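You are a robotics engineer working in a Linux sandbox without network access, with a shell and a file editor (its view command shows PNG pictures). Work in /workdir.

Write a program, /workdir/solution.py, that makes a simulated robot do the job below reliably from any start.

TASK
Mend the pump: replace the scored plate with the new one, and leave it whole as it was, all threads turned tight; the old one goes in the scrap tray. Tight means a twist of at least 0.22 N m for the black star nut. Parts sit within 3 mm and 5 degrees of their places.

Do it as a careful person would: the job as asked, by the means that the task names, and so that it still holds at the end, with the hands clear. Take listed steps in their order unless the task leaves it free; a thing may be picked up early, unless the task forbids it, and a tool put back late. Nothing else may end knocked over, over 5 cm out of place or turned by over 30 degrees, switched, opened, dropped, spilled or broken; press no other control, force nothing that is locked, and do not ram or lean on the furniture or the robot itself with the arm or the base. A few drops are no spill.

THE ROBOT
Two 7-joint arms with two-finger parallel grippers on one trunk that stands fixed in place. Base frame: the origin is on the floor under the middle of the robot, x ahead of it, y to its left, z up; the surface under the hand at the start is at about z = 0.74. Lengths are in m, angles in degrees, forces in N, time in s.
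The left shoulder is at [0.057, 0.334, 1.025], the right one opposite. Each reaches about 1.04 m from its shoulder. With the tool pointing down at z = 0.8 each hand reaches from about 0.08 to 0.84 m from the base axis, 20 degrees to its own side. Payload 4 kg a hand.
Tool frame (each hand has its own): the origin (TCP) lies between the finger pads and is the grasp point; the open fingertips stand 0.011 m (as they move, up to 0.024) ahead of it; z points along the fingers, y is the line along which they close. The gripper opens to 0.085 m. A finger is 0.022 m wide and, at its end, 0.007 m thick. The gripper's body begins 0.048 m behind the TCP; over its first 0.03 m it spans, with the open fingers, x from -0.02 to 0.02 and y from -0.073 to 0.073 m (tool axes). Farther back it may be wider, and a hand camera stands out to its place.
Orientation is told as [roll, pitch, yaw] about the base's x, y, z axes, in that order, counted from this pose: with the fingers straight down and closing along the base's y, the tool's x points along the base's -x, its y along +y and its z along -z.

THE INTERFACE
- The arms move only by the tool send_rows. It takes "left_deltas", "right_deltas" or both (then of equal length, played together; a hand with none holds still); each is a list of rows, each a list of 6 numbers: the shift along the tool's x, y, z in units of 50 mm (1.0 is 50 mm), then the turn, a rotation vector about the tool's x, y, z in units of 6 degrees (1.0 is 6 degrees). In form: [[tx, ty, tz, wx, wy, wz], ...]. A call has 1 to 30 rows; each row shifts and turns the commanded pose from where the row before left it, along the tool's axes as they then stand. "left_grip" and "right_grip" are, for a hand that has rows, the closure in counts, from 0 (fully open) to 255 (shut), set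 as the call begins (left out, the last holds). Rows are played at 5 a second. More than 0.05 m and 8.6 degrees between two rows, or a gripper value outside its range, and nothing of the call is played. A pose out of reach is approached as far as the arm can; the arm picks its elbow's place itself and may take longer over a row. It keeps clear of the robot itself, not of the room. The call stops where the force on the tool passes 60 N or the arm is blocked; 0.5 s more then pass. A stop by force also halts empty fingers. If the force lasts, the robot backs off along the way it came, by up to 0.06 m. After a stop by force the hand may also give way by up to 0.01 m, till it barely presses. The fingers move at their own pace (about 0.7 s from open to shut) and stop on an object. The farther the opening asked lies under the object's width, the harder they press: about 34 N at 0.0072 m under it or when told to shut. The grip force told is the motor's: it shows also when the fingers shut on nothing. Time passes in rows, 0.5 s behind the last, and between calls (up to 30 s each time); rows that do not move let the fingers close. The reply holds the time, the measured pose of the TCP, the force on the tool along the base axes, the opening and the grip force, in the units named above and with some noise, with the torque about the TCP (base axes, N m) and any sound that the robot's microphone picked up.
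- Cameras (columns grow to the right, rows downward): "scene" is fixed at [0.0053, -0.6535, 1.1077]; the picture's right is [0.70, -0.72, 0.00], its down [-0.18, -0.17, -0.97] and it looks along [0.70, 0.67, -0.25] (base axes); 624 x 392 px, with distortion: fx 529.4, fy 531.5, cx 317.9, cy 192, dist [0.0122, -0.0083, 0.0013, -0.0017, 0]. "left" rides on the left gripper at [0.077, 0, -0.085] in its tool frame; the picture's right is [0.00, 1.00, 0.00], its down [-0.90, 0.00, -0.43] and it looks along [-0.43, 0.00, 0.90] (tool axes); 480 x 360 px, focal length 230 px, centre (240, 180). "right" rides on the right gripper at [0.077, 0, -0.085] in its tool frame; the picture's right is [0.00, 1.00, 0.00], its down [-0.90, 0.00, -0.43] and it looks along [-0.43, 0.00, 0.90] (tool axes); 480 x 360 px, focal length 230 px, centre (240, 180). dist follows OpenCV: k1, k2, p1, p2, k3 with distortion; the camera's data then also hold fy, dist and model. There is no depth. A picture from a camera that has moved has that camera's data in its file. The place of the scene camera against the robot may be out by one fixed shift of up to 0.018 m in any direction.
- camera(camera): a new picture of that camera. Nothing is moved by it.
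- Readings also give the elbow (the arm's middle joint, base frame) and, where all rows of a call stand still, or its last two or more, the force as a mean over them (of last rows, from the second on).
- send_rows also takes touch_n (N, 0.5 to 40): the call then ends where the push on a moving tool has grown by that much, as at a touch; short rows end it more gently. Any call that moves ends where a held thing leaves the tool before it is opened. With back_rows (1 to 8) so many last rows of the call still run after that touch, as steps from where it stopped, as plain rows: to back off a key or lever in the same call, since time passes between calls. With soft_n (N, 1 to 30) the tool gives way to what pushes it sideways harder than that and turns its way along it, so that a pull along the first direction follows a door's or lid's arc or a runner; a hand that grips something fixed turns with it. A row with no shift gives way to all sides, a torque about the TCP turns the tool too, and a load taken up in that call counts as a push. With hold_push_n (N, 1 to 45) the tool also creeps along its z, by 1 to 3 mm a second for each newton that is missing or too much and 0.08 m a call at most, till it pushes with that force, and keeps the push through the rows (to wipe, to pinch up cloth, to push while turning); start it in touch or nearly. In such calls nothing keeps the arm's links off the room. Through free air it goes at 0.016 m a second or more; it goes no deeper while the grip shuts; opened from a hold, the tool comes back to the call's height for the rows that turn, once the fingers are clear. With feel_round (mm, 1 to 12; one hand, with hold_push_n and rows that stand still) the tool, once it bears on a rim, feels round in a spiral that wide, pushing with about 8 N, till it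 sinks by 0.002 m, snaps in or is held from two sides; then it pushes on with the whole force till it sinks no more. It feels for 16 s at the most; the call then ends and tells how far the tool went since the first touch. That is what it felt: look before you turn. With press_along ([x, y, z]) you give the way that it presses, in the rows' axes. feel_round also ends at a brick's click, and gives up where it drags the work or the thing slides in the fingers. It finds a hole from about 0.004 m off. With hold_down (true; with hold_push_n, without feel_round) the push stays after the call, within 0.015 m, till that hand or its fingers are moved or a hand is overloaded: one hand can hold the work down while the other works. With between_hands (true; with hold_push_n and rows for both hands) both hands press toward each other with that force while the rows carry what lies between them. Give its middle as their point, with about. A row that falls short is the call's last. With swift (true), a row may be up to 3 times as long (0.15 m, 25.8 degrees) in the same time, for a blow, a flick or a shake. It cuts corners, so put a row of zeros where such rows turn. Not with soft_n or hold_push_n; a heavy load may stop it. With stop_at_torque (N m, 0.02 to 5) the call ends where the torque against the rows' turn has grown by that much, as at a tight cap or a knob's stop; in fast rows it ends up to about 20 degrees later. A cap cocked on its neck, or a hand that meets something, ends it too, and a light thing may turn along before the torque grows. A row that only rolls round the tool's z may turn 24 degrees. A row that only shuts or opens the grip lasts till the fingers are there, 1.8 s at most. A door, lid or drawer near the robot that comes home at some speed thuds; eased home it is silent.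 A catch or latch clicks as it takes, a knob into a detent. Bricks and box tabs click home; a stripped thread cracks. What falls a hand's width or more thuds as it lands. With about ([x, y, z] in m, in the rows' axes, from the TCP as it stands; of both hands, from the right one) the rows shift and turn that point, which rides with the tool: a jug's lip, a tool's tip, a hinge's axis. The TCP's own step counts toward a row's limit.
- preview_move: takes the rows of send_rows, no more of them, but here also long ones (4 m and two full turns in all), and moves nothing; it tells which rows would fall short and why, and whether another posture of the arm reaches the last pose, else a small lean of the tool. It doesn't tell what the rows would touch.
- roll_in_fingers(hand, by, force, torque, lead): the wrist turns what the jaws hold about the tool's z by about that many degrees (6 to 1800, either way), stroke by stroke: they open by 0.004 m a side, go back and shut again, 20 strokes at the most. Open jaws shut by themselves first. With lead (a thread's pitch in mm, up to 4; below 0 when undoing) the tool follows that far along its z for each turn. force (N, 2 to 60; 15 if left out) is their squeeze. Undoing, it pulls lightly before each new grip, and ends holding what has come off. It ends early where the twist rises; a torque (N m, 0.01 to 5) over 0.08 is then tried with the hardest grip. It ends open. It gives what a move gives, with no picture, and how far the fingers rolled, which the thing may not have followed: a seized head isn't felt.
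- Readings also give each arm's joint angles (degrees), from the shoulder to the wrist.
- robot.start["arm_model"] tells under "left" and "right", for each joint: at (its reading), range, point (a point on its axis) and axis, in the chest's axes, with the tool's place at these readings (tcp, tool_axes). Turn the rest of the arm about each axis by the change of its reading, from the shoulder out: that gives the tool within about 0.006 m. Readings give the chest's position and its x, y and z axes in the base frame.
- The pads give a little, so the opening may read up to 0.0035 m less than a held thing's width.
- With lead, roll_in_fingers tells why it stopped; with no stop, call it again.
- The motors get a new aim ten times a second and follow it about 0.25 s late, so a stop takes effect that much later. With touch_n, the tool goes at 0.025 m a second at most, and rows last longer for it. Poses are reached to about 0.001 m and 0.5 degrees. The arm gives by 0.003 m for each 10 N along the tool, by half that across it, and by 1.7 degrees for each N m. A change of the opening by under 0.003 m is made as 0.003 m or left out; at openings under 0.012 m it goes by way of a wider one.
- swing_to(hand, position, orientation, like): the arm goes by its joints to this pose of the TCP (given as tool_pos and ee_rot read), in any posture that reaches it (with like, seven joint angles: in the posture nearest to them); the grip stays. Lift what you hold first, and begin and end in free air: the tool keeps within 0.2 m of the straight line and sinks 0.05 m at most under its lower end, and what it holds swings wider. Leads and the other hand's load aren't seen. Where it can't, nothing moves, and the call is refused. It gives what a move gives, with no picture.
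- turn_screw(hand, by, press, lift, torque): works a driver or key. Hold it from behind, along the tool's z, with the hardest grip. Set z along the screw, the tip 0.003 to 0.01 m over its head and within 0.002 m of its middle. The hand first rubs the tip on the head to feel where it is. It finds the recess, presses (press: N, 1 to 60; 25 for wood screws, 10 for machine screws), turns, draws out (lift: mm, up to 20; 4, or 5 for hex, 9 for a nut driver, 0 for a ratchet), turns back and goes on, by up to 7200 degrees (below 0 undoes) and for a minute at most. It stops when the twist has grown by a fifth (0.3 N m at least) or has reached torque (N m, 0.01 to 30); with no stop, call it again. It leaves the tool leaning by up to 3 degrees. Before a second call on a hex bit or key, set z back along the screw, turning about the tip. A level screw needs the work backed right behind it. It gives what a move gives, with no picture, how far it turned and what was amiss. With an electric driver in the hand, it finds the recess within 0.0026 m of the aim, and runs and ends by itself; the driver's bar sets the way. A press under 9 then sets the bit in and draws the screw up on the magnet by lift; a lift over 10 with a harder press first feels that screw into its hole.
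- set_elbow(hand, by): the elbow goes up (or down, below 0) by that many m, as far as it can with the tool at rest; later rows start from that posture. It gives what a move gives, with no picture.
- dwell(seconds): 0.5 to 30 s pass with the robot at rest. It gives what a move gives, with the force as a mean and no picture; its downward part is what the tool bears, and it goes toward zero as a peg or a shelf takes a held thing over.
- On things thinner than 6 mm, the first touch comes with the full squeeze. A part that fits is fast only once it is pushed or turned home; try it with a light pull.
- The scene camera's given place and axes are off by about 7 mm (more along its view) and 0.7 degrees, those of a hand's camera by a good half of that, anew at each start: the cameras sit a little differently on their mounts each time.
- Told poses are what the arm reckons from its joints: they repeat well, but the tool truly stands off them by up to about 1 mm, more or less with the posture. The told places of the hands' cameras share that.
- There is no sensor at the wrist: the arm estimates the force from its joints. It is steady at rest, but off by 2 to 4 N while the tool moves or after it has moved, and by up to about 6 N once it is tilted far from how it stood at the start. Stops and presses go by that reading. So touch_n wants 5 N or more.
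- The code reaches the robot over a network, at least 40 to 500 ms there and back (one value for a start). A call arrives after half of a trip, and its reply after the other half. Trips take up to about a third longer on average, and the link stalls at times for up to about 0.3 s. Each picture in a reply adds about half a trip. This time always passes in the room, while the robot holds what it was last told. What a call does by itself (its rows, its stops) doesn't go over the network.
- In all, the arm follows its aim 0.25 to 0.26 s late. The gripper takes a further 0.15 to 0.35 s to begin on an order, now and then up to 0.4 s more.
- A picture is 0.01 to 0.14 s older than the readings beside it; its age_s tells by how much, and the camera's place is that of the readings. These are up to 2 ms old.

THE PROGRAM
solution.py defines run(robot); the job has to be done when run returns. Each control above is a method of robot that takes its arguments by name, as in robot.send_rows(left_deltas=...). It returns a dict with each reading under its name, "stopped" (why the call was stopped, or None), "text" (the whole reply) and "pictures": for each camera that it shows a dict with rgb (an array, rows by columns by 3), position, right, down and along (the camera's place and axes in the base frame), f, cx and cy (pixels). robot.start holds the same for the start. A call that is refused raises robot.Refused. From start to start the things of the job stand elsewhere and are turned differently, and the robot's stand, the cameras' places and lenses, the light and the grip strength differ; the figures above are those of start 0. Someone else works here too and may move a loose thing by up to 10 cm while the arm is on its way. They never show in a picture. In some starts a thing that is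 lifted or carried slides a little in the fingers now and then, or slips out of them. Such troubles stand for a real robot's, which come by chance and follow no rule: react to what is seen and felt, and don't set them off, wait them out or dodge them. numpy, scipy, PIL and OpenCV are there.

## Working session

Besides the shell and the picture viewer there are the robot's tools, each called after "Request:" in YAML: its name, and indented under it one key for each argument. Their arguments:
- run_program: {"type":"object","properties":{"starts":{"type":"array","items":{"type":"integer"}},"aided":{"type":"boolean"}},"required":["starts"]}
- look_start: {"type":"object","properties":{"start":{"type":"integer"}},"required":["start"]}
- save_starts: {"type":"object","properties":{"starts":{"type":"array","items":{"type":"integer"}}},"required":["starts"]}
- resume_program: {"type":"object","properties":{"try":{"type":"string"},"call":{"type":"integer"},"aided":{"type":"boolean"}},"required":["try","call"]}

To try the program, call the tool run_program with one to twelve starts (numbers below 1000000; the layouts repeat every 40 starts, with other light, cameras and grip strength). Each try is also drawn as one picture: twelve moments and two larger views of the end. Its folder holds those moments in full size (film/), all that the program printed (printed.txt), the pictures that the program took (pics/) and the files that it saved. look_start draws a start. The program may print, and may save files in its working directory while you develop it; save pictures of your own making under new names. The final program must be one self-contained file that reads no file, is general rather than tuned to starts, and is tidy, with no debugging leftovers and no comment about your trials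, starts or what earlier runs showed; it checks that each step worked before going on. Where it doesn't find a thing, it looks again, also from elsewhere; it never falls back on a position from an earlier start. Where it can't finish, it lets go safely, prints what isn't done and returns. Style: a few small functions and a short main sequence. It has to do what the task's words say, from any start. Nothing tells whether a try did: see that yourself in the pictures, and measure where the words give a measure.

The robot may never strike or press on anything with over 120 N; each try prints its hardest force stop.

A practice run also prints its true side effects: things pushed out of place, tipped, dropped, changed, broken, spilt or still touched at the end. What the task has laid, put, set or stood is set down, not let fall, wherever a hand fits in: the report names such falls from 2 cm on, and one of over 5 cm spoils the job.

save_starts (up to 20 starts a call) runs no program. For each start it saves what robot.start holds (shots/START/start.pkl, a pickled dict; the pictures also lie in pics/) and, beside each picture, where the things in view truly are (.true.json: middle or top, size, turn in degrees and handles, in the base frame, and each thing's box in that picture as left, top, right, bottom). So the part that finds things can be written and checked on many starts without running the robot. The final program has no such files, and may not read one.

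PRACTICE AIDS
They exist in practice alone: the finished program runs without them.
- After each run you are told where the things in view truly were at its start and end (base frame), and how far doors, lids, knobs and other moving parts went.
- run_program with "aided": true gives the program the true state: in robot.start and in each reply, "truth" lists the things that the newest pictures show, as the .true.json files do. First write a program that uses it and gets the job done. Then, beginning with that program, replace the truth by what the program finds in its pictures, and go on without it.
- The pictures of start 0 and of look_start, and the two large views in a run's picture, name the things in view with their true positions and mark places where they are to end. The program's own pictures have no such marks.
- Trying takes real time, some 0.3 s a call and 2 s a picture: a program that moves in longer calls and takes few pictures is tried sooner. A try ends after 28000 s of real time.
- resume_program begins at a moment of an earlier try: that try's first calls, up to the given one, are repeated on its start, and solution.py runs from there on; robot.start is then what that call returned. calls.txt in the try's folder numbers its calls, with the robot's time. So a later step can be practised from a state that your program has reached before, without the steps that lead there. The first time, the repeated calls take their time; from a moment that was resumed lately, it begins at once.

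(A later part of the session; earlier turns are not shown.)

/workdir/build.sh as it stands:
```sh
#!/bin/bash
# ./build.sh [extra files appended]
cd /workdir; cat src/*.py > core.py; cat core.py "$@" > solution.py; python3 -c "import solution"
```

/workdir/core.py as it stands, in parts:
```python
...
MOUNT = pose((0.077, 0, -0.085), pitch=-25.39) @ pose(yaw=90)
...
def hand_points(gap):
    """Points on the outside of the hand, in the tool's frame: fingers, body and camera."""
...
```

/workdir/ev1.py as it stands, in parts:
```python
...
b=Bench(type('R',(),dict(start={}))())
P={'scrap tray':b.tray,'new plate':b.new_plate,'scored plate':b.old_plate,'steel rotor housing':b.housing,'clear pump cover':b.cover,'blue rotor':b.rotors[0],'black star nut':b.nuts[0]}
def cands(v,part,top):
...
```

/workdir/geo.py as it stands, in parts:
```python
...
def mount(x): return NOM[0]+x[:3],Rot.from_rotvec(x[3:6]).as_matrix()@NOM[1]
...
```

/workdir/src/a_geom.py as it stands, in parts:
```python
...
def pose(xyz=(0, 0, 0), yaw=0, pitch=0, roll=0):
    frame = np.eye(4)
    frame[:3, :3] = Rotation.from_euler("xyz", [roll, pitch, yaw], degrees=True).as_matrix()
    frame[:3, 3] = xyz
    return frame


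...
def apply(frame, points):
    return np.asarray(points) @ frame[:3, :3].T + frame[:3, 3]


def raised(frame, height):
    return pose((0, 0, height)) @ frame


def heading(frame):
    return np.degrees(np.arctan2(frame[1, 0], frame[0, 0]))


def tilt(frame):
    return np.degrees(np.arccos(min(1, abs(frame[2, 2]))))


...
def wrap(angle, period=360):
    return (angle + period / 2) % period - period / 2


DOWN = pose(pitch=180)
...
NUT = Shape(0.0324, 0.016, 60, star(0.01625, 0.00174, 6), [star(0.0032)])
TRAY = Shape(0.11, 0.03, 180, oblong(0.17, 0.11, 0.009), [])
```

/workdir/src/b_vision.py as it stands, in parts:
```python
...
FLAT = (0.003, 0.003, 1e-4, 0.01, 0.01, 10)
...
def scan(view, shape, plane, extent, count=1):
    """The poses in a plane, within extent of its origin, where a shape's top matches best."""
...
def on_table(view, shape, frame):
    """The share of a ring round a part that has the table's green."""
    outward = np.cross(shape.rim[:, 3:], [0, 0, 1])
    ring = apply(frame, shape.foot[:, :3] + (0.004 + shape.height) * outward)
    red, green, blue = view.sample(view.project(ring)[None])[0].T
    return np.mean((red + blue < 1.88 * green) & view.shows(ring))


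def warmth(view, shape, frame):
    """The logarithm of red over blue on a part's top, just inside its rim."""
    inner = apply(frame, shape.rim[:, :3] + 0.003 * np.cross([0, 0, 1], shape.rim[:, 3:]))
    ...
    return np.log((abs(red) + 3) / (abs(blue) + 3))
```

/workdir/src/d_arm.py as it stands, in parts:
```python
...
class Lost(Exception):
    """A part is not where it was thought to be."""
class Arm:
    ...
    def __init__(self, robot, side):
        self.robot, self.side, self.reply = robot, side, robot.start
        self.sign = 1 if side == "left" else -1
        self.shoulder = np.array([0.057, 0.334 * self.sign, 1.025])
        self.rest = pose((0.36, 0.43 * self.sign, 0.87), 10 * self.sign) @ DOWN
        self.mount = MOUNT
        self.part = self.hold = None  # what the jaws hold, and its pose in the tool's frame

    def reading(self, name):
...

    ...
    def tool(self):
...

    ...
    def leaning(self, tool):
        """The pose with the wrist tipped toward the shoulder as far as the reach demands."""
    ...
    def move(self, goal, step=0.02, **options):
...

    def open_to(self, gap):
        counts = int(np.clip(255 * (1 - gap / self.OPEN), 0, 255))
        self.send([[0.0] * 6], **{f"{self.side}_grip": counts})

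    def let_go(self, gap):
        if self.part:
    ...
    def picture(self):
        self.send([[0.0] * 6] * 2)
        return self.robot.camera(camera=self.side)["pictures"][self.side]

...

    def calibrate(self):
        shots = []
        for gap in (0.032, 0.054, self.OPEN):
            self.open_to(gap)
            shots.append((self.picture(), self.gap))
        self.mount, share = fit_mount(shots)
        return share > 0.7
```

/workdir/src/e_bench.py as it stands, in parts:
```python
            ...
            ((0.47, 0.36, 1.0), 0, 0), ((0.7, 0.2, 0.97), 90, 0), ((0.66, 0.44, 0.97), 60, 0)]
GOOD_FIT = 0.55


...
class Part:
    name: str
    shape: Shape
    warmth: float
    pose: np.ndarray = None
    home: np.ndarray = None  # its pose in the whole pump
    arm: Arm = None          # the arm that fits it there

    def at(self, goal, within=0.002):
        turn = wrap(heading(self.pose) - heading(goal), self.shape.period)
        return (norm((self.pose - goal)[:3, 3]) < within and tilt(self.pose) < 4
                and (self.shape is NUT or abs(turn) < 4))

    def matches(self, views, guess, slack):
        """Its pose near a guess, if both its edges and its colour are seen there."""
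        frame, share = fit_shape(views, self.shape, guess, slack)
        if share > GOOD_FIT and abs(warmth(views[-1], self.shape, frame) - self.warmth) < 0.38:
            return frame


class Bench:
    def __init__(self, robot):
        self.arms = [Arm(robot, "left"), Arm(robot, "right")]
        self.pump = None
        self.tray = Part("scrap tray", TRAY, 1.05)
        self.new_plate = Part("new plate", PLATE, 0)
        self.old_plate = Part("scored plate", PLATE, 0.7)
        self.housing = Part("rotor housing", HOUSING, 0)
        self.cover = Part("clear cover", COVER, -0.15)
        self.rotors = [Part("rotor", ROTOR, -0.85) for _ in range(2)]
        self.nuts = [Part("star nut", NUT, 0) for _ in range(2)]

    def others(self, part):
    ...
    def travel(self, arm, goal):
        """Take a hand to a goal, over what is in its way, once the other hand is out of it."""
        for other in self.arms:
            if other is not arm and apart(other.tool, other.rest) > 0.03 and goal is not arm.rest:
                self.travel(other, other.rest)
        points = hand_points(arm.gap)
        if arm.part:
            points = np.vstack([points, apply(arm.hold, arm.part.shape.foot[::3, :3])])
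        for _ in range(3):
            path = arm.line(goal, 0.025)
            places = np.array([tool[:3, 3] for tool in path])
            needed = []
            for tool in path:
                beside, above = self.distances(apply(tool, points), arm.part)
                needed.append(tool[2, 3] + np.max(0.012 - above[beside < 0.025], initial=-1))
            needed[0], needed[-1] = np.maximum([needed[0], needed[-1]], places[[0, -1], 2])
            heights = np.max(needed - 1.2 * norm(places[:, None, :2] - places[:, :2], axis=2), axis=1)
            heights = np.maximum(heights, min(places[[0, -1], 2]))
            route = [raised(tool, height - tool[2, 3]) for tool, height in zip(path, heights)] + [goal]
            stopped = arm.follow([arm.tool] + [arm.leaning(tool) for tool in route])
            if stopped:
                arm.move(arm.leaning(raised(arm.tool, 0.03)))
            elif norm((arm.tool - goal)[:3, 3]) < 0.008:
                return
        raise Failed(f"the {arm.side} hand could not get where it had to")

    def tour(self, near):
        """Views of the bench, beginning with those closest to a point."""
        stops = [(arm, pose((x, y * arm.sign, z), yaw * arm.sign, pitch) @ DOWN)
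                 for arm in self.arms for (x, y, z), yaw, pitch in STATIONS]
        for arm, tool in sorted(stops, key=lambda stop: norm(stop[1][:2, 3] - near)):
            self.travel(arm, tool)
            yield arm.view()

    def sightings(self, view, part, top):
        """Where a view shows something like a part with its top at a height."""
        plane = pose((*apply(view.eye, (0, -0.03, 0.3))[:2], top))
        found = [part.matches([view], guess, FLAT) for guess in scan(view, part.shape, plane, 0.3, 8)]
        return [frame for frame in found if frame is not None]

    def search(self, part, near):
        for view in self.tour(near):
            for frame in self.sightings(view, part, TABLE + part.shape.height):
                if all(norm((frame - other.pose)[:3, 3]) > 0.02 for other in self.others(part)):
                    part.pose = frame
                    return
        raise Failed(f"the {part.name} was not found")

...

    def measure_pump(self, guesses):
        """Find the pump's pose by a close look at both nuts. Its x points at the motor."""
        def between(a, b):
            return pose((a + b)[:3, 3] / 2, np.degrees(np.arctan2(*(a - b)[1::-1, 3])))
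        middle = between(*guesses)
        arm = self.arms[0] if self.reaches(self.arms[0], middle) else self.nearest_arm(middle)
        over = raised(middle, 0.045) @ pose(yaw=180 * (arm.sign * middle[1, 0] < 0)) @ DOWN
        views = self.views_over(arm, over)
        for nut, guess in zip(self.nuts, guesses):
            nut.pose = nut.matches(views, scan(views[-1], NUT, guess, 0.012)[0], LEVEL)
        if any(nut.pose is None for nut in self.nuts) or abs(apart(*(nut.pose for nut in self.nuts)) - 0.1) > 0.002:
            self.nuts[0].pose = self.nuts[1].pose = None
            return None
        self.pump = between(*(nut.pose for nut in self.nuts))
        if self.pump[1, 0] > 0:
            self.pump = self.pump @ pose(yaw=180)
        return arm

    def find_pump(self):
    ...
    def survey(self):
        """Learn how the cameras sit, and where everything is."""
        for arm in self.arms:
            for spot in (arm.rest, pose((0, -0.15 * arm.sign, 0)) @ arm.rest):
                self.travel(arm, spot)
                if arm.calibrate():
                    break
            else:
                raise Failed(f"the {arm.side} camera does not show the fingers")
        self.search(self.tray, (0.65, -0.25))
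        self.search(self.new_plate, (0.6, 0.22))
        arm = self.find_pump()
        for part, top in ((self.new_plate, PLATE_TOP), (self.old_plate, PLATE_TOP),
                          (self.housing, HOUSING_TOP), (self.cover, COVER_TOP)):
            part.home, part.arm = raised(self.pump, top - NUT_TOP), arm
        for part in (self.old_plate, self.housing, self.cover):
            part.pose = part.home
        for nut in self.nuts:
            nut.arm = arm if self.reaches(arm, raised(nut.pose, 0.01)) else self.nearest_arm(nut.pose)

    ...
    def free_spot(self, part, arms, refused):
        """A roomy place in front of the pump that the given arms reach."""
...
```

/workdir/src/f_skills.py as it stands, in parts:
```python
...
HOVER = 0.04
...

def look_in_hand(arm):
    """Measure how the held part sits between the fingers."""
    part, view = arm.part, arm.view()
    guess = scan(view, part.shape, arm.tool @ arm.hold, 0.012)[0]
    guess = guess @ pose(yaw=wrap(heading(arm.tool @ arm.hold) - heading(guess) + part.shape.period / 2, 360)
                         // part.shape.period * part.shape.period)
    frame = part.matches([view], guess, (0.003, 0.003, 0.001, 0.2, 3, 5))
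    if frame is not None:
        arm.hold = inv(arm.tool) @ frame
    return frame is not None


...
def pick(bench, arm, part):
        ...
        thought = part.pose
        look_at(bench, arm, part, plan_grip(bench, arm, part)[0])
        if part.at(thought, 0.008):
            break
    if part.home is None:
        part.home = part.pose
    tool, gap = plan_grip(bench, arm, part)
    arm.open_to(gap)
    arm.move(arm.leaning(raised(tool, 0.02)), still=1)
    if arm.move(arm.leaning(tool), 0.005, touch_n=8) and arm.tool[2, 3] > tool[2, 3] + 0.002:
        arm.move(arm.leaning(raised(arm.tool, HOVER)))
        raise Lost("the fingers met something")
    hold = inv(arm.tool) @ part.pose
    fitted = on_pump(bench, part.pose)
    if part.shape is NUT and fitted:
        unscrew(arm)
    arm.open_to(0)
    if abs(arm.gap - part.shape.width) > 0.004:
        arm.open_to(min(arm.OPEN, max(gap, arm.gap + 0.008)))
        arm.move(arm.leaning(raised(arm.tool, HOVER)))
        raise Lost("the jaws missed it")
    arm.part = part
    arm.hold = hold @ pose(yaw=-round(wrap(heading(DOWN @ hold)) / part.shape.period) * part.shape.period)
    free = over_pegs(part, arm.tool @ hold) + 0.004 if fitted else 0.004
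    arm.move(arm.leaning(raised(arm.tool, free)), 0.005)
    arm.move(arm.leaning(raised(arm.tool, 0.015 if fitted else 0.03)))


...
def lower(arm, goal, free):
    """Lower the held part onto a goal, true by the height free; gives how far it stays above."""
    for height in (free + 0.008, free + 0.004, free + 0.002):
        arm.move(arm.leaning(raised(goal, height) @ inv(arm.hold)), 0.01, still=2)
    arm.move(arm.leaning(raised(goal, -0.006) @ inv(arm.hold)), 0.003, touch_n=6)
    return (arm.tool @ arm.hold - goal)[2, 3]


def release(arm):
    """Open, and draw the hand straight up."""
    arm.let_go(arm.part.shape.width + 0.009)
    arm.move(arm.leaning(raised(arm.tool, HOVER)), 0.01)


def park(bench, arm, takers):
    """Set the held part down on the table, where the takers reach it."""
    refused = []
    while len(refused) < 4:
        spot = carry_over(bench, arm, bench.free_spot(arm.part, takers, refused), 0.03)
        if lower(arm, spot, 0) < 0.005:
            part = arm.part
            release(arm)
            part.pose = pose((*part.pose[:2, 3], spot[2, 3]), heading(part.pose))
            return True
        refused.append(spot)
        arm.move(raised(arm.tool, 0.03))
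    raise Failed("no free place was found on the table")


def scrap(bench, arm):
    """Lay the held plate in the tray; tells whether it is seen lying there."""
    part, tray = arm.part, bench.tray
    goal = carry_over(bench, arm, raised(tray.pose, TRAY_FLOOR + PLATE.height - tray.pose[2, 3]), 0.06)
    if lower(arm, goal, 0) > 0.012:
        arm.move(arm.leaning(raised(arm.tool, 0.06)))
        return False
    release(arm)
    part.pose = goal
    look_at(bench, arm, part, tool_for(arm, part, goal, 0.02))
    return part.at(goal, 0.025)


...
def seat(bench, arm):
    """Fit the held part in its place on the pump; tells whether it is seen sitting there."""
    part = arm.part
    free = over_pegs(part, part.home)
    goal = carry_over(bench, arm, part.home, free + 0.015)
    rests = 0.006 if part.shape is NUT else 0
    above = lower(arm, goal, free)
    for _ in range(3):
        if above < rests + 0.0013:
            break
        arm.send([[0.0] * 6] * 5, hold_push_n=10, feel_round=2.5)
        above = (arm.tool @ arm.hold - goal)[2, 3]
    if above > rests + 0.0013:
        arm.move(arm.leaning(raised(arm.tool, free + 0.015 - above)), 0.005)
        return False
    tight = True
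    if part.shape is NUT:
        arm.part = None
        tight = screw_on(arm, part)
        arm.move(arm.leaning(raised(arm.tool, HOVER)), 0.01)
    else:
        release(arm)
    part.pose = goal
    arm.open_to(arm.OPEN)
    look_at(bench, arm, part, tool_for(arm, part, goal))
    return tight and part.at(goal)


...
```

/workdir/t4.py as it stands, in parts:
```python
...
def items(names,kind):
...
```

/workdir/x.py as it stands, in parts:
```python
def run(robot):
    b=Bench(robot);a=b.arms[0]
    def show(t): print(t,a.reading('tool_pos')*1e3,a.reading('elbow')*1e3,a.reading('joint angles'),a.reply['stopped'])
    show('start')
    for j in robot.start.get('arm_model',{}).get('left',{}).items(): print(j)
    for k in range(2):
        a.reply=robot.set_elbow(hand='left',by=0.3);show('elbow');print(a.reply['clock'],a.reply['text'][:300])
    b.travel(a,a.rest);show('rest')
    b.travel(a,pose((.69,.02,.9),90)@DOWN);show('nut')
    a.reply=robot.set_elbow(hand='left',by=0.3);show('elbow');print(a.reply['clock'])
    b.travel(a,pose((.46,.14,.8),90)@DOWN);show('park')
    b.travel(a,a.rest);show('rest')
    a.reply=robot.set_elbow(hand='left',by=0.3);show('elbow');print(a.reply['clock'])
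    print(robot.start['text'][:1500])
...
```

View /workdir/v/a.png

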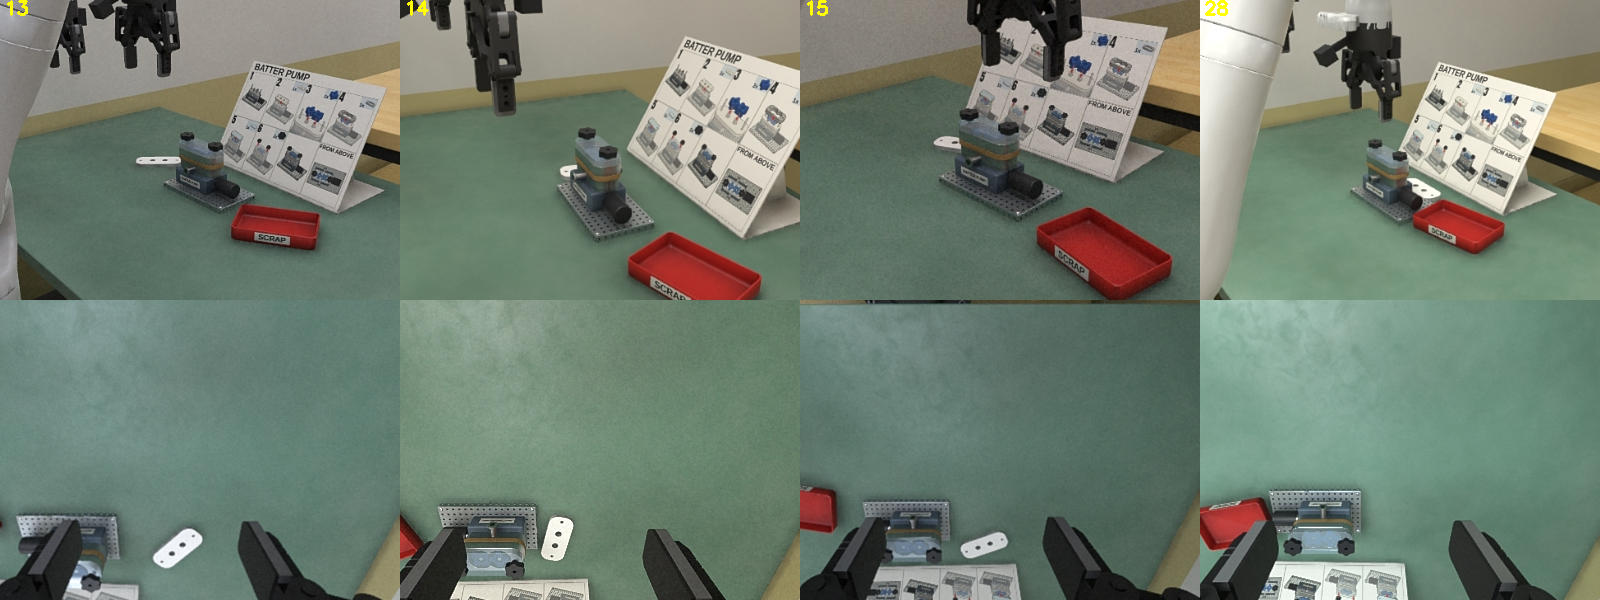

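```bash
cd /workdir && python3 - <<'EOF'
import re
def sub(f, a, b):
    s = open(f).read(); assert s.count(a) == 1, (f, a, s.count(a)); open(f, 'w').write(s.replace(a, b))

# ---- arm
sub('src/d_arm.py', "pose((0.36, 0.43 * self.sign, 0.87), 10 * self.sign)", "pose((0.36, 0.39 * self.sign, 0.87), 25 * self.sign)")
sub('src/d_arm.py', '''    def open_to(self, gap):''', '''    def rise(self, height, step=0.01):
        self.move(self.leaning(raised(self.tool, height)), step)

    def feel_to(self, goal, force=8, **options):
        """Go slowly toward a goal until something is touched; gives the height left."""
        self.move(self.leaning(goal), 0.005, touch_n=force, **options)
        return (self.tool - goal)[2, 3]

    def tuck_elbow(self):
        """Raise the elbow if it has swung out sideways, where it would meet the room."""
        line = apply(self.tool, (0, 0, -self.WRIST)) - self.shoulder
        side = np.cross(line, [0, 0, 1])
        elbow = self.reading("elbow") - self.shoulder
        if abs(elbow @ side) > 0.6 * elbow @ np.cross(side, line) / norm(line):
            self.reply = self.robot.set_elbow(hand=self.side, by=0.3)

    def open_to(self, gap):''')

# ---- bench
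sub('src/e_bench.py', "GOOD_FIT = 0.55\n", "")
sub('src/e_bench.py', "    warmth: float\n", "    warmth: float\n    least: float = 0.55      # the share of its edges that has to be seen\n")
sub('src/e_bench.py', '''    def matches(self, views, guess, slack):
        """Its pose near a guess, if both its edges and its colour are seen there."""
        frame, share = fit_shape(views, self.shape, guess, slack)
        if share > GOOD_FIT and abs(warmth(views[-1], self.shape, frame) - self.warmth) < 0.38:
            return frame
''', '''    def fit(self, views, guess, slack):
        """Its pose near a guess, and how sure that is by edges and colour: 1 is enough."""
        frame, share = fit_shape(views, self.shape, guess, slack)
        alike = share > 0 and abs(warmth(views[-1], self.shape, frame) - self.warmth) < 0.38
        return frame, alike * share / self.least

    def matches(self, views, guess, slack):
        """Its pose where it is expected, or None."""
        frame, sure = self.fit(views, guess, slack)
        return frame if sure > 0.8 else None
''')
sub('src/e_bench.py', 'Part("scrap tray", TRAY, 1.05)', 'Part("scrap tray", TRAY, 1.2, 0.3)')
sub('src/e_bench.py', '''        points = hand_points(arm.gap)
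        if arm.part:''', '''        arm.tuck_elbow()
        points = hand_points(arm.gap)
        if arm.part:''')
sub('src/e_bench.py', "arm.move(arm.leaning(raised(arm.tool, 0.03)))", "arm.rise(0.03)")
sub('src/e_bench.py', '''        for arm, tool in sorted(stops, key=lambda stop: norm(stop[1][:2, 3] - near)):''',
'''        for arm, tool in sorted(stops, key=lambda stop: (stop[0].sign * near[1] < 0, norm(stop[1][:2, 3] - near))):''')
sub('src/e_bench.py', '''        found = [part.matches([view], guess, FLAT) for guess in scan(view, part.shape, plane, 0.3, 8)]
        return [frame for frame in found if frame is not None]
''', '''        found = [part.fit([view], guess, FLAT) for guess in scan(view, part.shape, plane, 0.3, 8)]
        return [frame for frame, sure in sorted(found, key=lambda fit: -fit[1]) if sure > 1]
''')
sub('src/e_bench.py', '''                if all(norm((frame - other.pose)[:3, 3]) > 0.02 for other in self.others(part)):''',
'''                if on_table(view, part.shape, frame) > 0.55 and all(norm((frame - other.pose)[:3, 3]) > 0.02 for other in self.others(part)):''')
sub('src/e_bench.py', '''        self.search(self.tray, (0.65, -0.25))
        self.search(self.new_plate, (0.6, 0.22))
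        arm = self.find_pump()
''', '''        self.search(self.tray, (0.65, -0.25))
        arm = self.find_pump()
        self.search(self.new_plate, (0.6, 0.22))
''')

# ---- skills
sub('src/f_skills.py', '''    arm.move(arm.leaning(raised(tool, 0.02)), still=1)
    if arm.move(arm.leaning(tool), 0.005, touch_n=8) and arm.tool[2, 3] > tool[2, 3] + 0.002:
        arm.move(arm.leaning(raised(arm.tool, HOVER)))
''', '''    arm.move(arm.leaning(raised(tool, HOVER)))
    if arm.feel_to(raised(tool, 0.02), still=1) > 0.003 or arm.feel_to(tool) > 0.003:
        arm.rise(HOVER)
''')
sub('src/f_skills.py', '''        arm.move(arm.leaning(raised(arm.tool, HOVER)))
        raise Lost("the jaws''', '''        arm.rise(HOVER)
        raise Lost("the jaws''')
sub('src/f_skills.py', '''    arm.move(arm.leaning(raised(arm.tool, free)), 0.005)
    arm.move(arm.leaning(raised(arm.tool, 0.015 if fitted else 0.03)))
''', '''    arm.rise(free, 0.005)
    arm.rise(0.015 if fitted else 0.03)
''')
sub('src/f_skills.py', '''    for height in (free + 0.008, free + 0.004, free + 0.002):
        arm.move(arm.leaning(raised(goal, height) @ inv(arm.hold)), 0.01, still=2)
    arm.move(arm.leaning(raised(goal, -0.006) @ inv(arm.hold)), 0.003, touch_n=6)
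''', '''    tool = goal @ inv(arm.hold)
    stages = free + np.array([0.008, 0.004, 0.002]) if free else []
    if all(arm.feel_to(raised(tool, height), still=2) < 0.003 for height in stages):
        arm.feel_to(raised(tool, -0.007), 6)
''')
sub('src/f_skills.py', '''    arm.let_go(arm.part.shape.width + 0.009)
    arm.move(arm.leaning(raised(arm.tool, HOVER)), 0.01)
''', '''    arm.let_go(arm.part.shape.width + 0.009)
    arm.rise(HOVER)
''')
sub('src/f_skills.py', "bench.free_spot(arm.part, takers, refused), 0.03)", "bench.free_spot(arm.part, takers, refused), 0.035)")
sub('src/f_skills.py', "        arm.move(raised(arm.tool, 0.03))\n", "        arm.rise(0.03)\n")
sub('src/f_skills.py', "        arm.move(arm.leaning(raised(arm.tool, 0.06)))\n", "        arm.rise(0.06)\n")
sub('src/f_skills.py', '''    rests = 0.006 if part.shape is NUT else 0
''', '''    allowed = 0.0073 if part.shape is NUT else 0.0025
''')
sub('src/f_skills.py', "if above < rests + 0.0013:", "if above < allowed:")
sub('src/f_skills.py', '''    if above > rests + 0.0013:
        arm.move(arm.leaning(raised(arm.tool, free + 0.015 - above)), 0.005)
''', '''    if above > allowed:
        arm.rise(free + 0.015 - above, 0.005)
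''')
sub('src/f_skills.py', "        arm.move(arm.leaning(raised(arm.tool, HOVER)), 0.01)\n", "        arm.rise(HOVER)\n")
EOF
cat > dev.py <<'EOF'


# ======================= DEV WRAPPER (not in the final program) =======================
import pickle, functools, traceback, builtins
np.set_printoptions(suppress=True, precision=1, linewidth=250)
DEV = dict(n=0, truth=None, clock=0, depth=0, tag='', calls=0, stops='', ev=[])
LOG = open('log.txt', 'w')
def log(*a): builtins.print(f"[{DEV['clock']:.0f} c{DEV['calls']}]" + ' ' * DEV['depth'], *a, file=LOG, flush=True)
def print(*a): log('PRINT', *a); builtins.print(*a)
def fmt(T): return 'None' if T is None else f"{T[:3,3]*1e3} y{heading(T):.1f} t{tilt(T):.1f}"
KEY = {'scrap tray': 'scrap tray', 'new plate': 'new plate', 'scored plate': 'scored plate', 'rotor housing': 'steel', 'clear cover': 'clear', 'rotor': 'blue rotor', 'star nut': 'nut'}
def vs_truth(part, T):
    c = [t for t in DEV['truth'] or [] if KEY[part.name] in t['name'] and 'centre' in t]
    if not c or T is None: return ''
    t = min(c, key=lambda t: norm(np.array(t['centre']) - T[:3, 3]))
    return f"err{(T[:3,3]-np.array(t['centre'])-[0,0,part.shape.height/2])*1e3}" + (f" TRUETILT {t['tilt']}" if t['tilt'] else '')
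class Spy:
    def __init__(s, r): s._r = r; s.start = r.start; s.Refused = r.Refused
    def __getattr__(s, name):
        f = getattr(s._r, name)
        def g(**kw):
            rep = f(**kw); DEV['calls'] += 1
            DEV['clock'] = rep.get('clock', DEV['clock'])
            if rep.get('truth'): DEV['truth'] = rep['truth']
            extra = {k: v for k, v in rep.items() if not k.startswith(('left', 'right', 'chest', 'text', 'truth', 'pictures', 'clock', 'stops so', 'hardest')) and v}
            if rep.get('stops so far', DEV['stops']) != DEV['stops']: DEV['stops'] = rep['stops so far']; log('  ** FORCE STOP', DEV['stops'])
            quiet = list(extra) == ['stopped'] and 'changed by as much' in extra['stopped']
            if (extra and name != 'camera' and not quiet) or name == 'set_elbow': log('  *', name, {k: v for k, v in kw.items() if 'deltas' not in k}, extra)
            return rep
        return g
def trace(owner, name, before=None, after=None):
    f = getattr(owner, name) if owner else globals()[name]
    @functools.wraps(f)
    def g(*a, **k):
        if before: log(name, before(*a, **k)); DEV['depth'] += 1
        try:
            r = f(*a, **k)
        except (Lost, Failed) as e:
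            if not getattr(e, 'told', 0): log('!!', name, repr(e)); e.told = 1
            raise
        finally:
            if before: DEV['depth'] -= 1
        if after:
            m = after(r, *a, **k)
            if m is not None: log('>', name, m)
        return r
    if owner: setattr(owner, name, g)
    else: globals()[name] = g
_view = Arm.view
def view(arm):
    v = _view(arm); DEV['n'] += 1; v.n = DEV['n']
    pickle.dump(dict(rgb=v.rgb.astype(np.uint8), f=v.focal, tool=v.tool, mount=arm.mount, gap=v.gap, truth=DEV['truth'], side=arm.side, hold=arm.hold if arm.part else None, part=arm.part and arm.part.name, tag=DEV['tag']), open(f"v{v.n:03d}.pkl", 'wb'))
    return v
Arm.view = view
_fs = fit_shape
def fit_shape(views, shape, frame, slack):
    r = _fs(views, shape, frame, slack); DEV['fit'] = r; return r
def _m(r, part, views, guess, slack):
    f, sh = DEV['fit']
    if slack is FLAT and r[1] < 0.85: return None
    w = warmth(views[-1], part.shape, f) if sh else 0
    return f"{part.name} v{[v.n for v in views]} sure{r[1]:.2f} sh{sh:.2f} w{w:.2f} {fmt(f)} {vs_truth(part, f)}"
trace(Part, 'fit', after=_m)
trace(Arm, 'calibrate', after=lambda r, a: f"{a.side} {r} {(a.mount-MOUNT)[:3,3]*1e3} {Rotation.from_matrix((a.mount@inv(MOUNT))[:3,:3]).as_rotvec(degrees=True)}")
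trace(None, 'fit_mount', after=lambda r, s: f"share {r[1]:.2f}")
trace(Bench, 'search', lambda b, p, n: p.name, lambda r, b, p, n: f"{fmt(p.pose)} {vs_truth(p, p.pose)}")
trace(Bench, 'travel')
trace(Bench, 'measure_pump', after=lambda r, b, g: f"{r and r.side} {fmt(b.pump)}")
trace(None, 'handle', lambda b, p, a, d: f"{p.name} {a.side} {d.__name__}")
trace(None, 'pick', lambda b, a, p: f"{a.side} {fmt(p.pose)}", lambda r, b, a, p: f"gap {a.gap*1e3:.1f}")
trace(None, 'look_in_hand', after=lambda r, a: f"{r} gap {a.gap*1e3:.1f} {fmt(DOWN @ a.hold)}")
trace(None, 'lower', after=lambda r, a, g, f: f"above {r*1e3:.1f} off {(a.tool@a.hold-g)[:2,3]*1e3} yaw {wrap(heading(a.tool@a.hold)-heading(g)):.1f} F {a.reading('wrist_force')}")
for n in ('park', 'scrap', 'seat'): trace(None, n, after=lambda r, *a: r)
_run = run
def run(robot):
    try: _run(Spy(robot))
    except Exception: log(traceback.format_exc()); builtins.print(traceback.format_exc()[-400:])
    log('END')
EOF
cat > dev_tour.py <<'EOF'
_handle = handle
def handle(bench, part, arm, deliver):
    if part is bench.old_plate:
        DEV['tag'] = 'tour'
        for _ in bench.tour((0.6, 0.1)): pass
        DEV['tag'] = ''
    return _handle(bench, part, arm, deliver)
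EOF
cat > lg.sh <<'EOF'
#!/bin/bash
sed -e "s/, 'stopped in row.*//; s/\[ */[/g; s/\([^] ]\)  */\1 /g" runs/$1/log.txt | cut -c1-${2:-170}
EOF
./build.sh dev.py dev_tour.py && echo ok
```

```text
ok
```

Request:
run_program:
  starts: [0,2,3,4,11,13,14,15,21,23,30,31]
  aided: true

```text
start 0: the program ran to its end; ended at 1613 s after 497 calls; force stops 0; side effects: none; picture: runs/012_start0/film.png
truly, at the start (base frame, m): new plate middle [0.512, 0.179, 0.745], turned 77.0 degrees; blue rotor middle [0.69, 0.087, 0.834], turned -90.0 degrees; blue rotor middle [0.69, 0.053, 0.834], turned -45.0 degrees; steel rotor housing middle [0.69, 0.07, 0.834], turned -90.0 degrees; clear pump cover middle [0.69, 0.07, 0.849], turned -90.0 degrees; black star nut middle [0.69, 0.12, 0.863], turned -90.0 degrees; black star nut middle [0.69, 0.02, 0.863], turned -90.0 degrees; scored plate middle [0.69, 0.07, 0.82], turned -90.0 degrees; pump scrap top [0.692, -0.203, 0.744], turned -73.0 degrees; scrap tray middle [0.692, -0.203, 0.755], turned -73.0 degrees
truly, at the end (base frame, m): new plate middle [0.69, 0.07, 0.82], turned 90.0 degrees; blue rotor middle [0.69, 0.087, 0.834], turned -90.0 degrees; blue rotor middle [0.69, 0.053, 0.834], turned -45.0 degrees; steel rotor housing middle [0.69, 0.071, 0.834], turned -90.0 degrees; clear pump cover middle [0.69, 0.071, 0.849], turned -90.0 degrees; black star nut middle [0.69, 0.12, 0.863], turned 60.0 degrees; black star nut middle [0.69, 0.02, 0.863], turned 51.0 degrees; scored plate middle [0.694, -0.204, 0.749], turned -73.0 degrees; pump scrap top [0.692, -0.203, 0.744], turned -73.0 degrees; scrap tray middle [0.692, -0.203, 0.755], turned -73.0 degrees
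The pump is mended.

start 2: the program ran to its end; ended at 629 s after 116 calls; force stops 0; side effects: none; picture: runs/012_start2/film.png
truly, at the start (base frame, m): new plate middle [0.62, 0.239, 0.745], turned 157.0 degrees; blue rotor middle [0.64, 0.037, 0.834], turned -90.0 degrees; blue rotor middle [0.64, 0.003, 0.834], turned -45.0 degrees; steel rotor housing middle [0.64, 0.02, 0.834], turned -90.0 degrees; clear pump cover middle [0.64, 0.02, 0.849], turned -90.0 degrees; black star nut middle [0.64, 0.07, 0.863], turned -90.0 degrees; black star nut middle [0.64, -0.03, 0.863], turned -90.0 degrees; scored plate middle [0.64, 0.02, 0.82], turned -90.0 degrees; pump scrap top [0.588, -0.231, 0.744], turned -124.0 degrees; scrap tray middle [0.588, -0.231, 0.755], turned -124.0 degrees
truly, at the end (base frame, m): new plate middle [0.62, 0.239, 0.745], turned 157.0 degrees; blue rotor middle [0.64, 0.037, 0.834], turned -90.0 degrees; blue rotor middle [0.64, 0.003, 0.834], turned -45.0 degrees; steel rotor housing middle [0.641, 0.02, 0.834], turned -90.0 degrees; clear pump cover middle [0.55, 0.001, 0.746], turned -89.0 degrees; black star nut middle [0.46, 0.139, 0.748], turned 121.0 degrees; scored plate middle [0.64, 0.02, 0.82], turned -90.0 degrees; pump scrap top [0.588, -0.231, 0.744], turned -124.0 degrees; scrap tray middle [0.588, -0.231, 0.755], turned -124.0 degrees
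Not done: the left hand could not get where it had to.

start 3: the program ran to its end; ended at 2947 s after 695 calls; force stops 0; side effects: none; picture: runs/012_start3/film.png
truly, at the start (base frame, m): new plate middle [0.679, 0.206, 0.745], turned -175.0 degrees; blue rotor middle [0.69, 0.087, 0.834], turned -90.0 degrees; blue rotor middle [0.69, 0.053, 0.834], turned -45.0 degrees; steel rotor housing middle [0.69, 0.07, 0.834], turned -90.0 degrees; clear pump cover middle [0.69, 0.07, 0.849], turned -90.0 degrees; black star nut middle [0.69, 0.12, 0.863], turned -90.0 degrees; black star nut middle [0.69, 0.02, 0.863], turned -90.0 degrees; scored plate middle [0.69, 0.07, 0.82], turned -90.0 degrees; pump scrap top [0.693, -0.204, 0.744], turned -59.0 degrees
truly, at the end (base frame, m): new plate middle [0.69, 0.069, 0.82], turned -90.0 degrees; blue rotor middle [0.69, 0.087, 0.834], turned -90.0 degrees; blue rotor middle [0.69, 0.054, 0.834], turned -45.0 degrees; steel rotor housing middle [0.69, 0.07, 0.834], turned -90.0 degrees; clear pump cover middle [0.69, 0.069, 0.849], turned -90.0 degrees; black star nut middle [0.69, 0.02, 0.863], turned 74.0 degrees; scored plate middle [0.697, -0.204, 0.749], turned -58.0 degrees; pump scrap top [0.693, -0.204, 0.744], turned -59.0 degrees; scrap tray middle [0.693, -0.204, 0.755], turned -59.0 degrees
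Not done: the star nut was not found.

start 4: the program ran to its end; ended at 888 s after 273 calls; force stops 0; side effects: none; picture: runs/012_start4/film.png
truly, at the start (base frame, m): new plate middle [0.638, 0.167, 0.745], turned -67.0 degrees; blue rotor middle [0.69, -0.013, 0.834], turned -90.0 degrees; blue rotor middle [0.69, -0.047, 0.834], turned -45.0 degrees; steel rotor housing middle [0.69, -0.03, 0.834], turned -90.0 degrees; clear pump cover middle [0.69, -0.03, 0.849], turned -90.0 degrees; black star nut middle [0.69, 0.02, 0.863], turned -90.0 degrees; black star nut middle [0.69, -0.08, 0.863], turned -90.0 degrees; scored plate middle [0.69, -0.03, 0.82], turned -90.0 degrees; pump scrap top [0.634, -0.307, 0.744], turned -110.0 degrees; scrap tray middle [0.634, -0.307, 0.755], turned -110.0 degrees
truly, at the end (base frame, m): new plate middle [0.379, 0.28, 0.745], turned -90.0 degrees; blue rotor middle [0.5, -0.26, 0.749], turned -135.0 degrees; blue rotor middle [0.4, -0.259, 0.749], turned -45.0 degrees; steel rotor housing middle [0.38, -0.019, 0.749], turned -90.0 degrees; black star nut middle [0.46, 0.14, 0.748], turned 121.0 degrees; scored plate middle [0.633, -0.307, 0.749], turned -110.0 degrees; pump scrap top [0.634, -0.307, 0.744], turned -110.0 degrees; scrap tray middle [0.634, -0.307, 0.755], turned -110.0 degrees
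Not done: the right hand could not get where it had to.

start 11: the program ran to its end; ended at 1096 s after 487 calls; force stops 0; side effects: none; picture: runs/012_start11/film.png
truly, at the start (base frame, m): new plate middle [0.644, 0.202, 0.745], turned -160.0 degrees; blue rotor middle [0.64, 0.037, 0.834], turned -90.0 degrees; blue rotor middle [0.64, 0.003, 0.834], turned -45.0 degrees; steel rotor housing middle [0.64, 0.02, 0.834], turned -90.0 degrees; clear pump cover middle [0.64, 0.02, 0.849], turned -90.0 degrees; black star nut middle [0.64, 0.07, 0.863], turned -90.0 degrees; black star nut middle [0.64, -0.03, 0.863], turned -90.0 degrees; scored plate middle [0.64, 0.02, 0.82], turned -90.0 degrees; pump scrap top [0.793, -0.243, 0.744], turned -99.0 degrees; scrap tray middle [0.793, -0.243, 0.755], turned -99.0 degrees
truly, at the end (base frame, m): new plate middle [0.641, 0.021, 0.82], turned -90.0 degrees; blue rotor middle [0.38, 0.201, 0.749], turned -45.0 degrees; blue rotor middle [0.379, 0.341, 0.749], turned -45.0 degrees; steel rotor housing middle [0.58, 0.361, 0.749], turned -90.0 degrees; clear pump cover middle [0.46, -0.02, 0.746], turned -90.0 degrees; black star nut middle [0.46, 0.14, 0.748], turned 121.0 degrees; scored plate middle [0.793, -0.243, 0.749], turned -99.0 degrees; pump scrap top [0.793, -0.243, 0.744], turned -99.0 degrees
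Not done: the new plate could not be put in its place.

start 13: the program ran to its end; ended at 867 s after 274 calls; force stops 0; side effects: none; picture: runs/012_start13/film.png
truly, at the start (base frame, m): new plate middle [0.719, 0.177, 0.745], turned -42.0 degrees; blue rotor middle [0.69, -0.013, 0.834], turned -90.0 degrees; blue rotor middle [0.69, -0.047, 0.834], turned -45.0 degrees; steel rotor housing middle [0.69, -0.03, 0.834], turned -90.0 degrees; clear pump cover middle [0.69, -0.03, 0.849], turned -90.0 degrees; black star nut middle [0.69, 0.02, 0.863], turned -90.0 degrees; black star nut middle [0.69, -0.08, 0.863], turned -90.0 degrees; scored plate middle [0.69, -0.03, 0.82], turned -90.0 degrees; pump scrap top [0.66, -0.294, 0.744], turned -59.0 degrees; scrap tray middle [0.66, -0.294, 0.755], turned -59.0 degrees
truly, at the end (base frame, m): new plate middle [0.38, 0.279, 0.745], turned -90.0 degrees; blue rotor middle [0.479, -0.28, 0.749], turned -135.0 degrees; blue rotor middle [0.38, -0.241, 0.749], turned -45.0 degrees; steel rotor housing middle [0.38, -0.02, 0.749], turned -90.0 degrees; clear pump cover middle [0.52, -0.02, 0.746], turned -90.0 degrees; black star nut middle [0.459, 0.136, 0.748], turned 121.0 degrees; black star nut middle [0.46, -0.158, 0.748], turned -121.0 degrees; scored plate middle [0.662, -0.296, 0.749], turned -57.0 degrees; pump scrap top [0.66, -0.294, 0.744], turned -59.0 degrees; scrap tray middle [0.66, -0.294, 0.755], turned -59.0 degrees
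Not done: the right hand could not get where it had to.

start 14: the program ran to its end; ended at 1176 s after 367 calls; force stops 0; side effects: none; picture: runs/012_start14/film.png
truly, at the start (base frame, m): new plate middle [0.722, 0.091, 0.745], turned -13.0 degrees; blue rotor middle [0.69, -0.013, 0.834], turned -90.0 degrees; blue rotor middle [0.69, -0.047, 0.834], turned -45.0 degrees; steel rotor housing middle [0.69, -0.03, 0.834], turned -90.0 degrees; clear pump cover middle [0.69, -0.03, 0.849], turned -90.0 degrees; black star nut middle [0.69, 0.02, 0.863], turned -90.0 degrees; black star nut middle [0.69, -0.08, 0.863], turned -90.0 degrees; scored plate middle [0.69, -0.03, 0.82], turned -90.0 degrees; pump scrap top [0.724, -0.312, 0.744], turned -68.0 degrees; scrap tray middle [0.724, -0.312, 0.755], turned -68.0 degrees
truly, at the end (base frame, m): new plate middle [0.722, 0.091, 0.745], turned -13.0 degrees; blue rotor middle [0.401, -0.26, 0.749], turned -135.0 degrees; blue rotor middle [0.559, -0.22, 0.749], turned -45.0 degrees; clear pump cover middle [0.52, -0.02, 0.746], turned -90.0 degrees; black star nut middle [0.461, 0.141, 0.748], turned 120.0 degrees; black star nut middle [0.46, -0.161, 0.748], turned -121.0 degrees; scored plate middle [0.724, -0.313, 0.749], turned -67.0 degrees; pump scrap top [0.724, -0.312, 0.744], turned -68.0 degrees; scrap tray middle [0.724, -0.312, 0.755], turned -68.0 degrees
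Not done: the new plate could not be put in its place.

start 15: the program ran to its end; ended at 1496 s after 498 calls; force stops 0; side effects: none; picture: runs/012_start15/film.png
truly, at the start (base frame, m): new plate middle [0.768, 0.236, 0.745], turned -66.0 degrees; blue rotor middle [0.69, 0.087, 0.834], turned -90.0 degrees; blue rotor middle [0.69, 0.053, 0.834], turned -45.0 degrees; steel rotor housing middle [0.69, 0.07, 0.834], turned -90.0 degrees; clear pump cover middle [0.69, 0.07, 0.849], turned -90.0 degrees; black star nut middle [0.69, 0.12, 0.863], turned -90.0 degrees; black star nut middle [0.69, 0.02, 0.863], turned -90.0 degrees; scored plate middle [0.69, 0.07, 0.82], turned -90.0 degrees; pump scrap top [0.643, -0.21, 0.744], turned -101.0 degrees; scrap tray middle [0.643, -0.21, 0.755], turned -101.0 degrees
truly, at the end (base frame, m): new plate middle [0.69, 0.07, 0.82], turned -90.0 degrees; blue rotor middle [0.69, 0.087, 0.834], turned -90.0 degrees; blue rotor middle [0.69, 0.053, 0.834], turned -45.0 degrees; steel rotor housing middle [0.69, 0.071, 0.834], turned -90.0 degrees; clear pump cover middle [0.69, 0.07, 0.849], turned -90.0 degrees; black star nut middle [0.69, 0.12, 0.863], turned 53.0 degrees; black star nut middle [0.69, 0.02, 0.863], turned 51.0 degrees; scored plate middle [0.645, -0.211, 0.749], turned -101.0 degrees; pump scrap top [0.643, -0.21, 0.744], turned -101.0 degrees; scrap tray middle [0.643, -0.21, 0.755], turned -101.0 degrees
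The pump is mended.

start 21: the program ran to its end; ended at 1126 s after 414 calls; force stops 0; side effects: none; picture: runs/012_start21/film.png
truly, at the start (base frame, m): new plate middle [0.632, 0.386, 0.745], turned -60.0 degrees; blue rotor middle [0.69, 0.137, 0.834], turned -90.0 degrees; blue rotor middle [0.69, 0.103, 0.834], turned -45.0 degrees; steel rotor housing middle [0.69, 0.12, 0.834], turned -90.0 degrees; clear pump cover middle [0.69, 0.12, 0.849], turned -90.0 degrees; black star nut middle [0.69, 0.17, 0.863], turned -90.0 degrees; black star nut middle [0.69, 0.07, 0.863], turned -90.0 degrees; scored plate middle [0.69, 0.12, 0.82], turned -90.0 degrees; pump scrap top [0.757, -0.125, 0.744], turned -89.0 degrees
truly, at the end (base frame, m): new plate middle [0.69, 0.12, 0.851], turned -90.0 degrees; blue rotor middle [0.58, -0.081, 0.749], turned -44.0 degrees; blue rotor middle [0.501, 0.361, 0.749], turned -45.0 degrees; steel rotor housing middle [0.461, -0.021, 0.749], turned -90.0 degrees; clear pump cover middle [0.381, 0.279, 0.746], turned -90.0 degrees; black star nut middle [0.501, 0.239, 0.748], turned 121.0 degrees; black star nut middle [0.462, 0.14, 0.748], turned 120.0 degrees; scored plate middle [0.759, -0.125, 0.749], turned -90.0 degrees; pump scrap top [0.757, -0.125, 0.744], turned -89.0 degrees
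Not done: the new plate was not found.

start 23: the program ran to its end; ended at 611 s after 107 calls; force stops 0; side effects: none; picture: runs/012_start23/film.png
truly, at the start (base frame, m): new plate middle [0.645, 0.247, 0.745], turned 170.0 degrees; blue rotor middle [0.69, -0.013, 0.834], turned -90.0 degrees; blue rotor middle [0.69, -0.047, 0.834], turned -45.0 degrees; steel rotor housing middle [0.69, -0.03, 0.834], turned -90.0 degrees; clear pump cover middle [0.69, -0.03, 0.849], turned -90.0 degrees; black star nut middle [0.69, 0.02, 0.863], turned -90.0 degrees; black star nut middle [0.69, -0.08, 0.863], turned -90.0 degrees; scored plate middle [0.69, -0.03, 0.82], turned -90.0 degrees; pump scrap top [0.761, -0.296, 0.744], turned -70.0 degrees; scrap tray middle [0.761, -0.296, 0.755], turned -70.0 degrees
truly, at the end (base frame, m): new plate middle [0.645, 0.247, 0.745], turned 170.0 degrees; blue rotor middle [0.69, -0.013, 0.834], turned -90.0 degrees; steel rotor housing middle [0.69, -0.03, 0.834], turned -90.0 degrees; clear pump cover middle [0.69, -0.03, 0.849], turned -90.0 degrees; black star nut middle [0.462, 0.142, 0.748], turned 121.0 degrees; black star nut middle [0.46, -0.161, 0.748], turned -121.0 degrees; scored plate middle [0.69, -0.03, 0.82], turned -90.0 degrees; pump scrap top [0.761, -0.296, 0.744], turned -70.0 degrees; scrap tray middle [0.761, -0.296, 0.755], turned -70.0 degrees
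Not done: the right hand could not get where it had to.

start 30: the program ran to its end; ended at 651 s after 117 calls; force stops 1, the hardest at 60 N; side effects: none; picture: runs/012_start30/film.png
truly, at the start (base frame, m): new plate middle [0.614, 0.177, 0.745], turned -165.0 degrees; blue rotor middle [0.69, -0.063, 0.834], turned -90.0 degrees; blue rotor middle [0.69, -0.097, 0.834], turned -45.0 degrees; steel rotor housing middle [0.69, -0.08, 0.834], turned -90.0 degrees; clear pump cover middle [0.69, -0.08, 0.849], turned -90.0 degrees; black star nut middle [0.69, -0.03, 0.863], turned -90.0 degrees; black star nut middle [0.69, -0.13, 0.863], turned -90.0 degrees; scored plate middle [0.69, -0.08, 0.82], turned -90.0 degrees; pump scrap top [0.673, -0.364, 0.744], turned -83.0 degrees; scrap tray middle [0.673, -0.364, 0.755], turned -83.0 degrees
truly, at the end (base frame, m): new plate middle [0.614, 0.177, 0.745], turned -165.0 degrees; blue rotor middle [0.69, -0.096, 0.834], turned -45.0 degrees; steel rotor housing middle [0.69, -0.08, 0.834], turned -90.0 degrees; clear pump cover middle [0.69, -0.079, 0.849], turned -90.0 degrees; black star nut middle [0.46, -0.16, 0.748], turned -121.0 degrees; black star nut middle [0.539, -0.08, 0.748], turned -121.0 degrees; scored plate middle [0.69, -0.079, 0.82], turned -90.0 degrees; pump scrap top [0.673, -0.364, 0.744], turned -83.0 degrees; scrap tray middle [0.673, -0.364, 0.755], turned -83.0 degrees
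Not done: the right hand could not get where it had to.

start 31: the program ran to its end; ended at 1533 s after 488 calls; force stops 0; side effects: none; picture: runs/012_start31/film.png
truly, at the start (base frame, m): new plate middle [0.589, 0.165, 0.745], turned -68.0 degrees; blue rotor middle [0.69, 0.187, 0.834], turned -90.0 degrees; blue rotor middle [0.69, 0.153, 0.834], turned -45.0 degrees; steel rotor housing middle [0.69, 0.17, 0.834], turned -90.0 degrees; clear pump cover middle [0.69, 0.17, 0.849], turned -90.0 degrees; black star nut middle [0.69, 0.22, 0.863], turned -90.0 degrees; black star nut middle [0.69, 0.12, 0.863], turned -90.0 degrees; scored plate middle [0.69, 0.17, 0.82], turned -90.0 degrees; pump scrap top [0.696, -0.129, 0.744], turned -89.0 degrees; scrap tray middle [0.696, -0.129, 0.755], turned -89.0 degrees
truly, at the end (base frame, m): new plate middle [0.69, 0.17, 0.82], turned -91.0 degrees; blue rotor middle [0.69, 0.187, 0.834], turned -90.0 degrees; blue rotor middle [0.69, 0.153, 0.834], turned -45.0 degrees; steel rotor housing middle [0.69, 0.17, 0.834], turned -90.0 degrees; clear pump cover middle [0.69, 0.171, 0.849], turned -90.0 degrees; black star nut middle [0.69, 0.22, 0.863], turned 53.0 degrees; black star nut middle [0.69, 0.12, 0.863], turned 54.0 degrees; scored plate middle [0.695, -0.13, 0.749], turned -89.0 degrees; pump scrap top [0.696, -0.129, 0.744], turned -89.0 degrees; scrap tray middle [0.696, -0.129, 0.755], turned -89.0 degrees
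The pump is mended.
```

```bash
cd /workdir; for s in 2 4 13 23 30; do echo "== $s"; ./lg.sh 012_start$s 200 | grep -v "roll_in\|> fit" | tail -9; done
```

```text
== 2
[590 c101]  > pick gap 54.0
[592 c102]    * send_rows {} {'stopped': 'stopped in row 8 (left hand): the held thing left the tool; the commanded pose is now the measured one'
[592 c102]  !! travel Lost('it slipped out of the fingers')
[592 c102]  search clear cover
[604 c106]  > search [550.9 0.4 752. ] y90.8 t0.0 err[0.9 -0.6 0. ]
[604 c106]  pick left [550.9 0.4 752. ] y90.8 t0.0
[623 c114]   !! travel Failed('the left hand could not get where it had to')
[623 c114] PRINT Not done: the left hand could not get where it had to.
[629 c116] END
== 4
[858 c259]    * send_rows {'touch_n': 6} {'stopped': "stopped in row 9 (left hand): the force on the tool changed by as much as was asked; the commanded pose now lies on the row's line, as far along a
[858 c259]  > lower above 0.9 off [-0.7 -0.7] yaw -0.0 F [-1.9 0.5 3.2]
[861 c261]  > park True
[861 c261]  pick right [379.3 279.3 750. ] y90.0 t0.0
[878 c269]     ** FORCE STOP 1
[878 c269]     * send_rows {} {'stopped': 'stopped in row 3 (right hand): the arm was blocked (hand on the other arm); the commanded pose is now the measured one'
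[879 c270]   !! travel Failed('the right hand could not get where it had to')
[879 c270] PRINT Not done: the right hand could not get where it had to.
[888 c273] END
== 13
[838 c260]    * send_rows {'touch_n': 6} {'stopped': "stopped in row 9 (left hand): the force on the tool changed by as much as was asked; the commanded pose now lies on the row's line, as far along a
[838 c260]  > lower above 0.6 off [0.7 -0.1] yaw -0.1 F [0. -0.9 -1.1]
[840 c262]  > park True
[840 c262]  pick right [380.7 279.9 750. ] y89.9 t0.0
[856 c270]     ** FORCE STOP 1
[856 c270]     * send_rows {} {'stopped': 'stopped in row 3 (right hand): the arm was blocked (hand on the other arm); the commanded pose is now the measured one'
[858 c271]   !! travel Failed('the right hand could not get where it had to')
[858 c271] PRINT Not done: the right hand could not get where it had to.
[867 c274] END
== 23
[588 c97]   !! pick Lost('it is not where it was')
[588 c97]  search clear cover
[593 c100]  > search [676.3 -25.6 752. ] y89.9 t0.0 err[-13.7 4.4 -103. ]
[593 c100]  pick right [676.3 -25.6 752. ] y89.9 t0.0
[602 c103]     ** FORCE STOP 1
[602 c103]     * send_rows {} {'stopped': 'stopped in row 4 (right hand): the arm was blocked (hand on something outside); the commanded pose is now the measured one'
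[605 c105]   !! travel Failed('the right hand could not get where it had to')
[605 c105] PRINT Not done: the right hand could not get where it had to.
[611 c107] END
== 30
[605 c95]   !! pick Lost('it is not where it was')
[605 c95]  search clear cover
[630 c107]  > search [660. -154.3 752. ] y89.8 t0.0 err[-30. -74.3 -103. ]
[630 c107]  pick right [660. -154.3 752. ] y89.8 t0.0
[644 c114]     ** FORCE STOP 1, the hardest at 60 N
[644 c114]     * send_rows {} {'stopped': 'stopped in row 5 (right hand): the force on the tool passed its limit at 60 N (the readings are from after the stop); the commanded pose is now the measured 
[645 c115]   !! travel Failed('the right hand could not get where it had to')
[645 c115] PRINT Not done: the right hand could not get where it had to.
[651 c117] END
```

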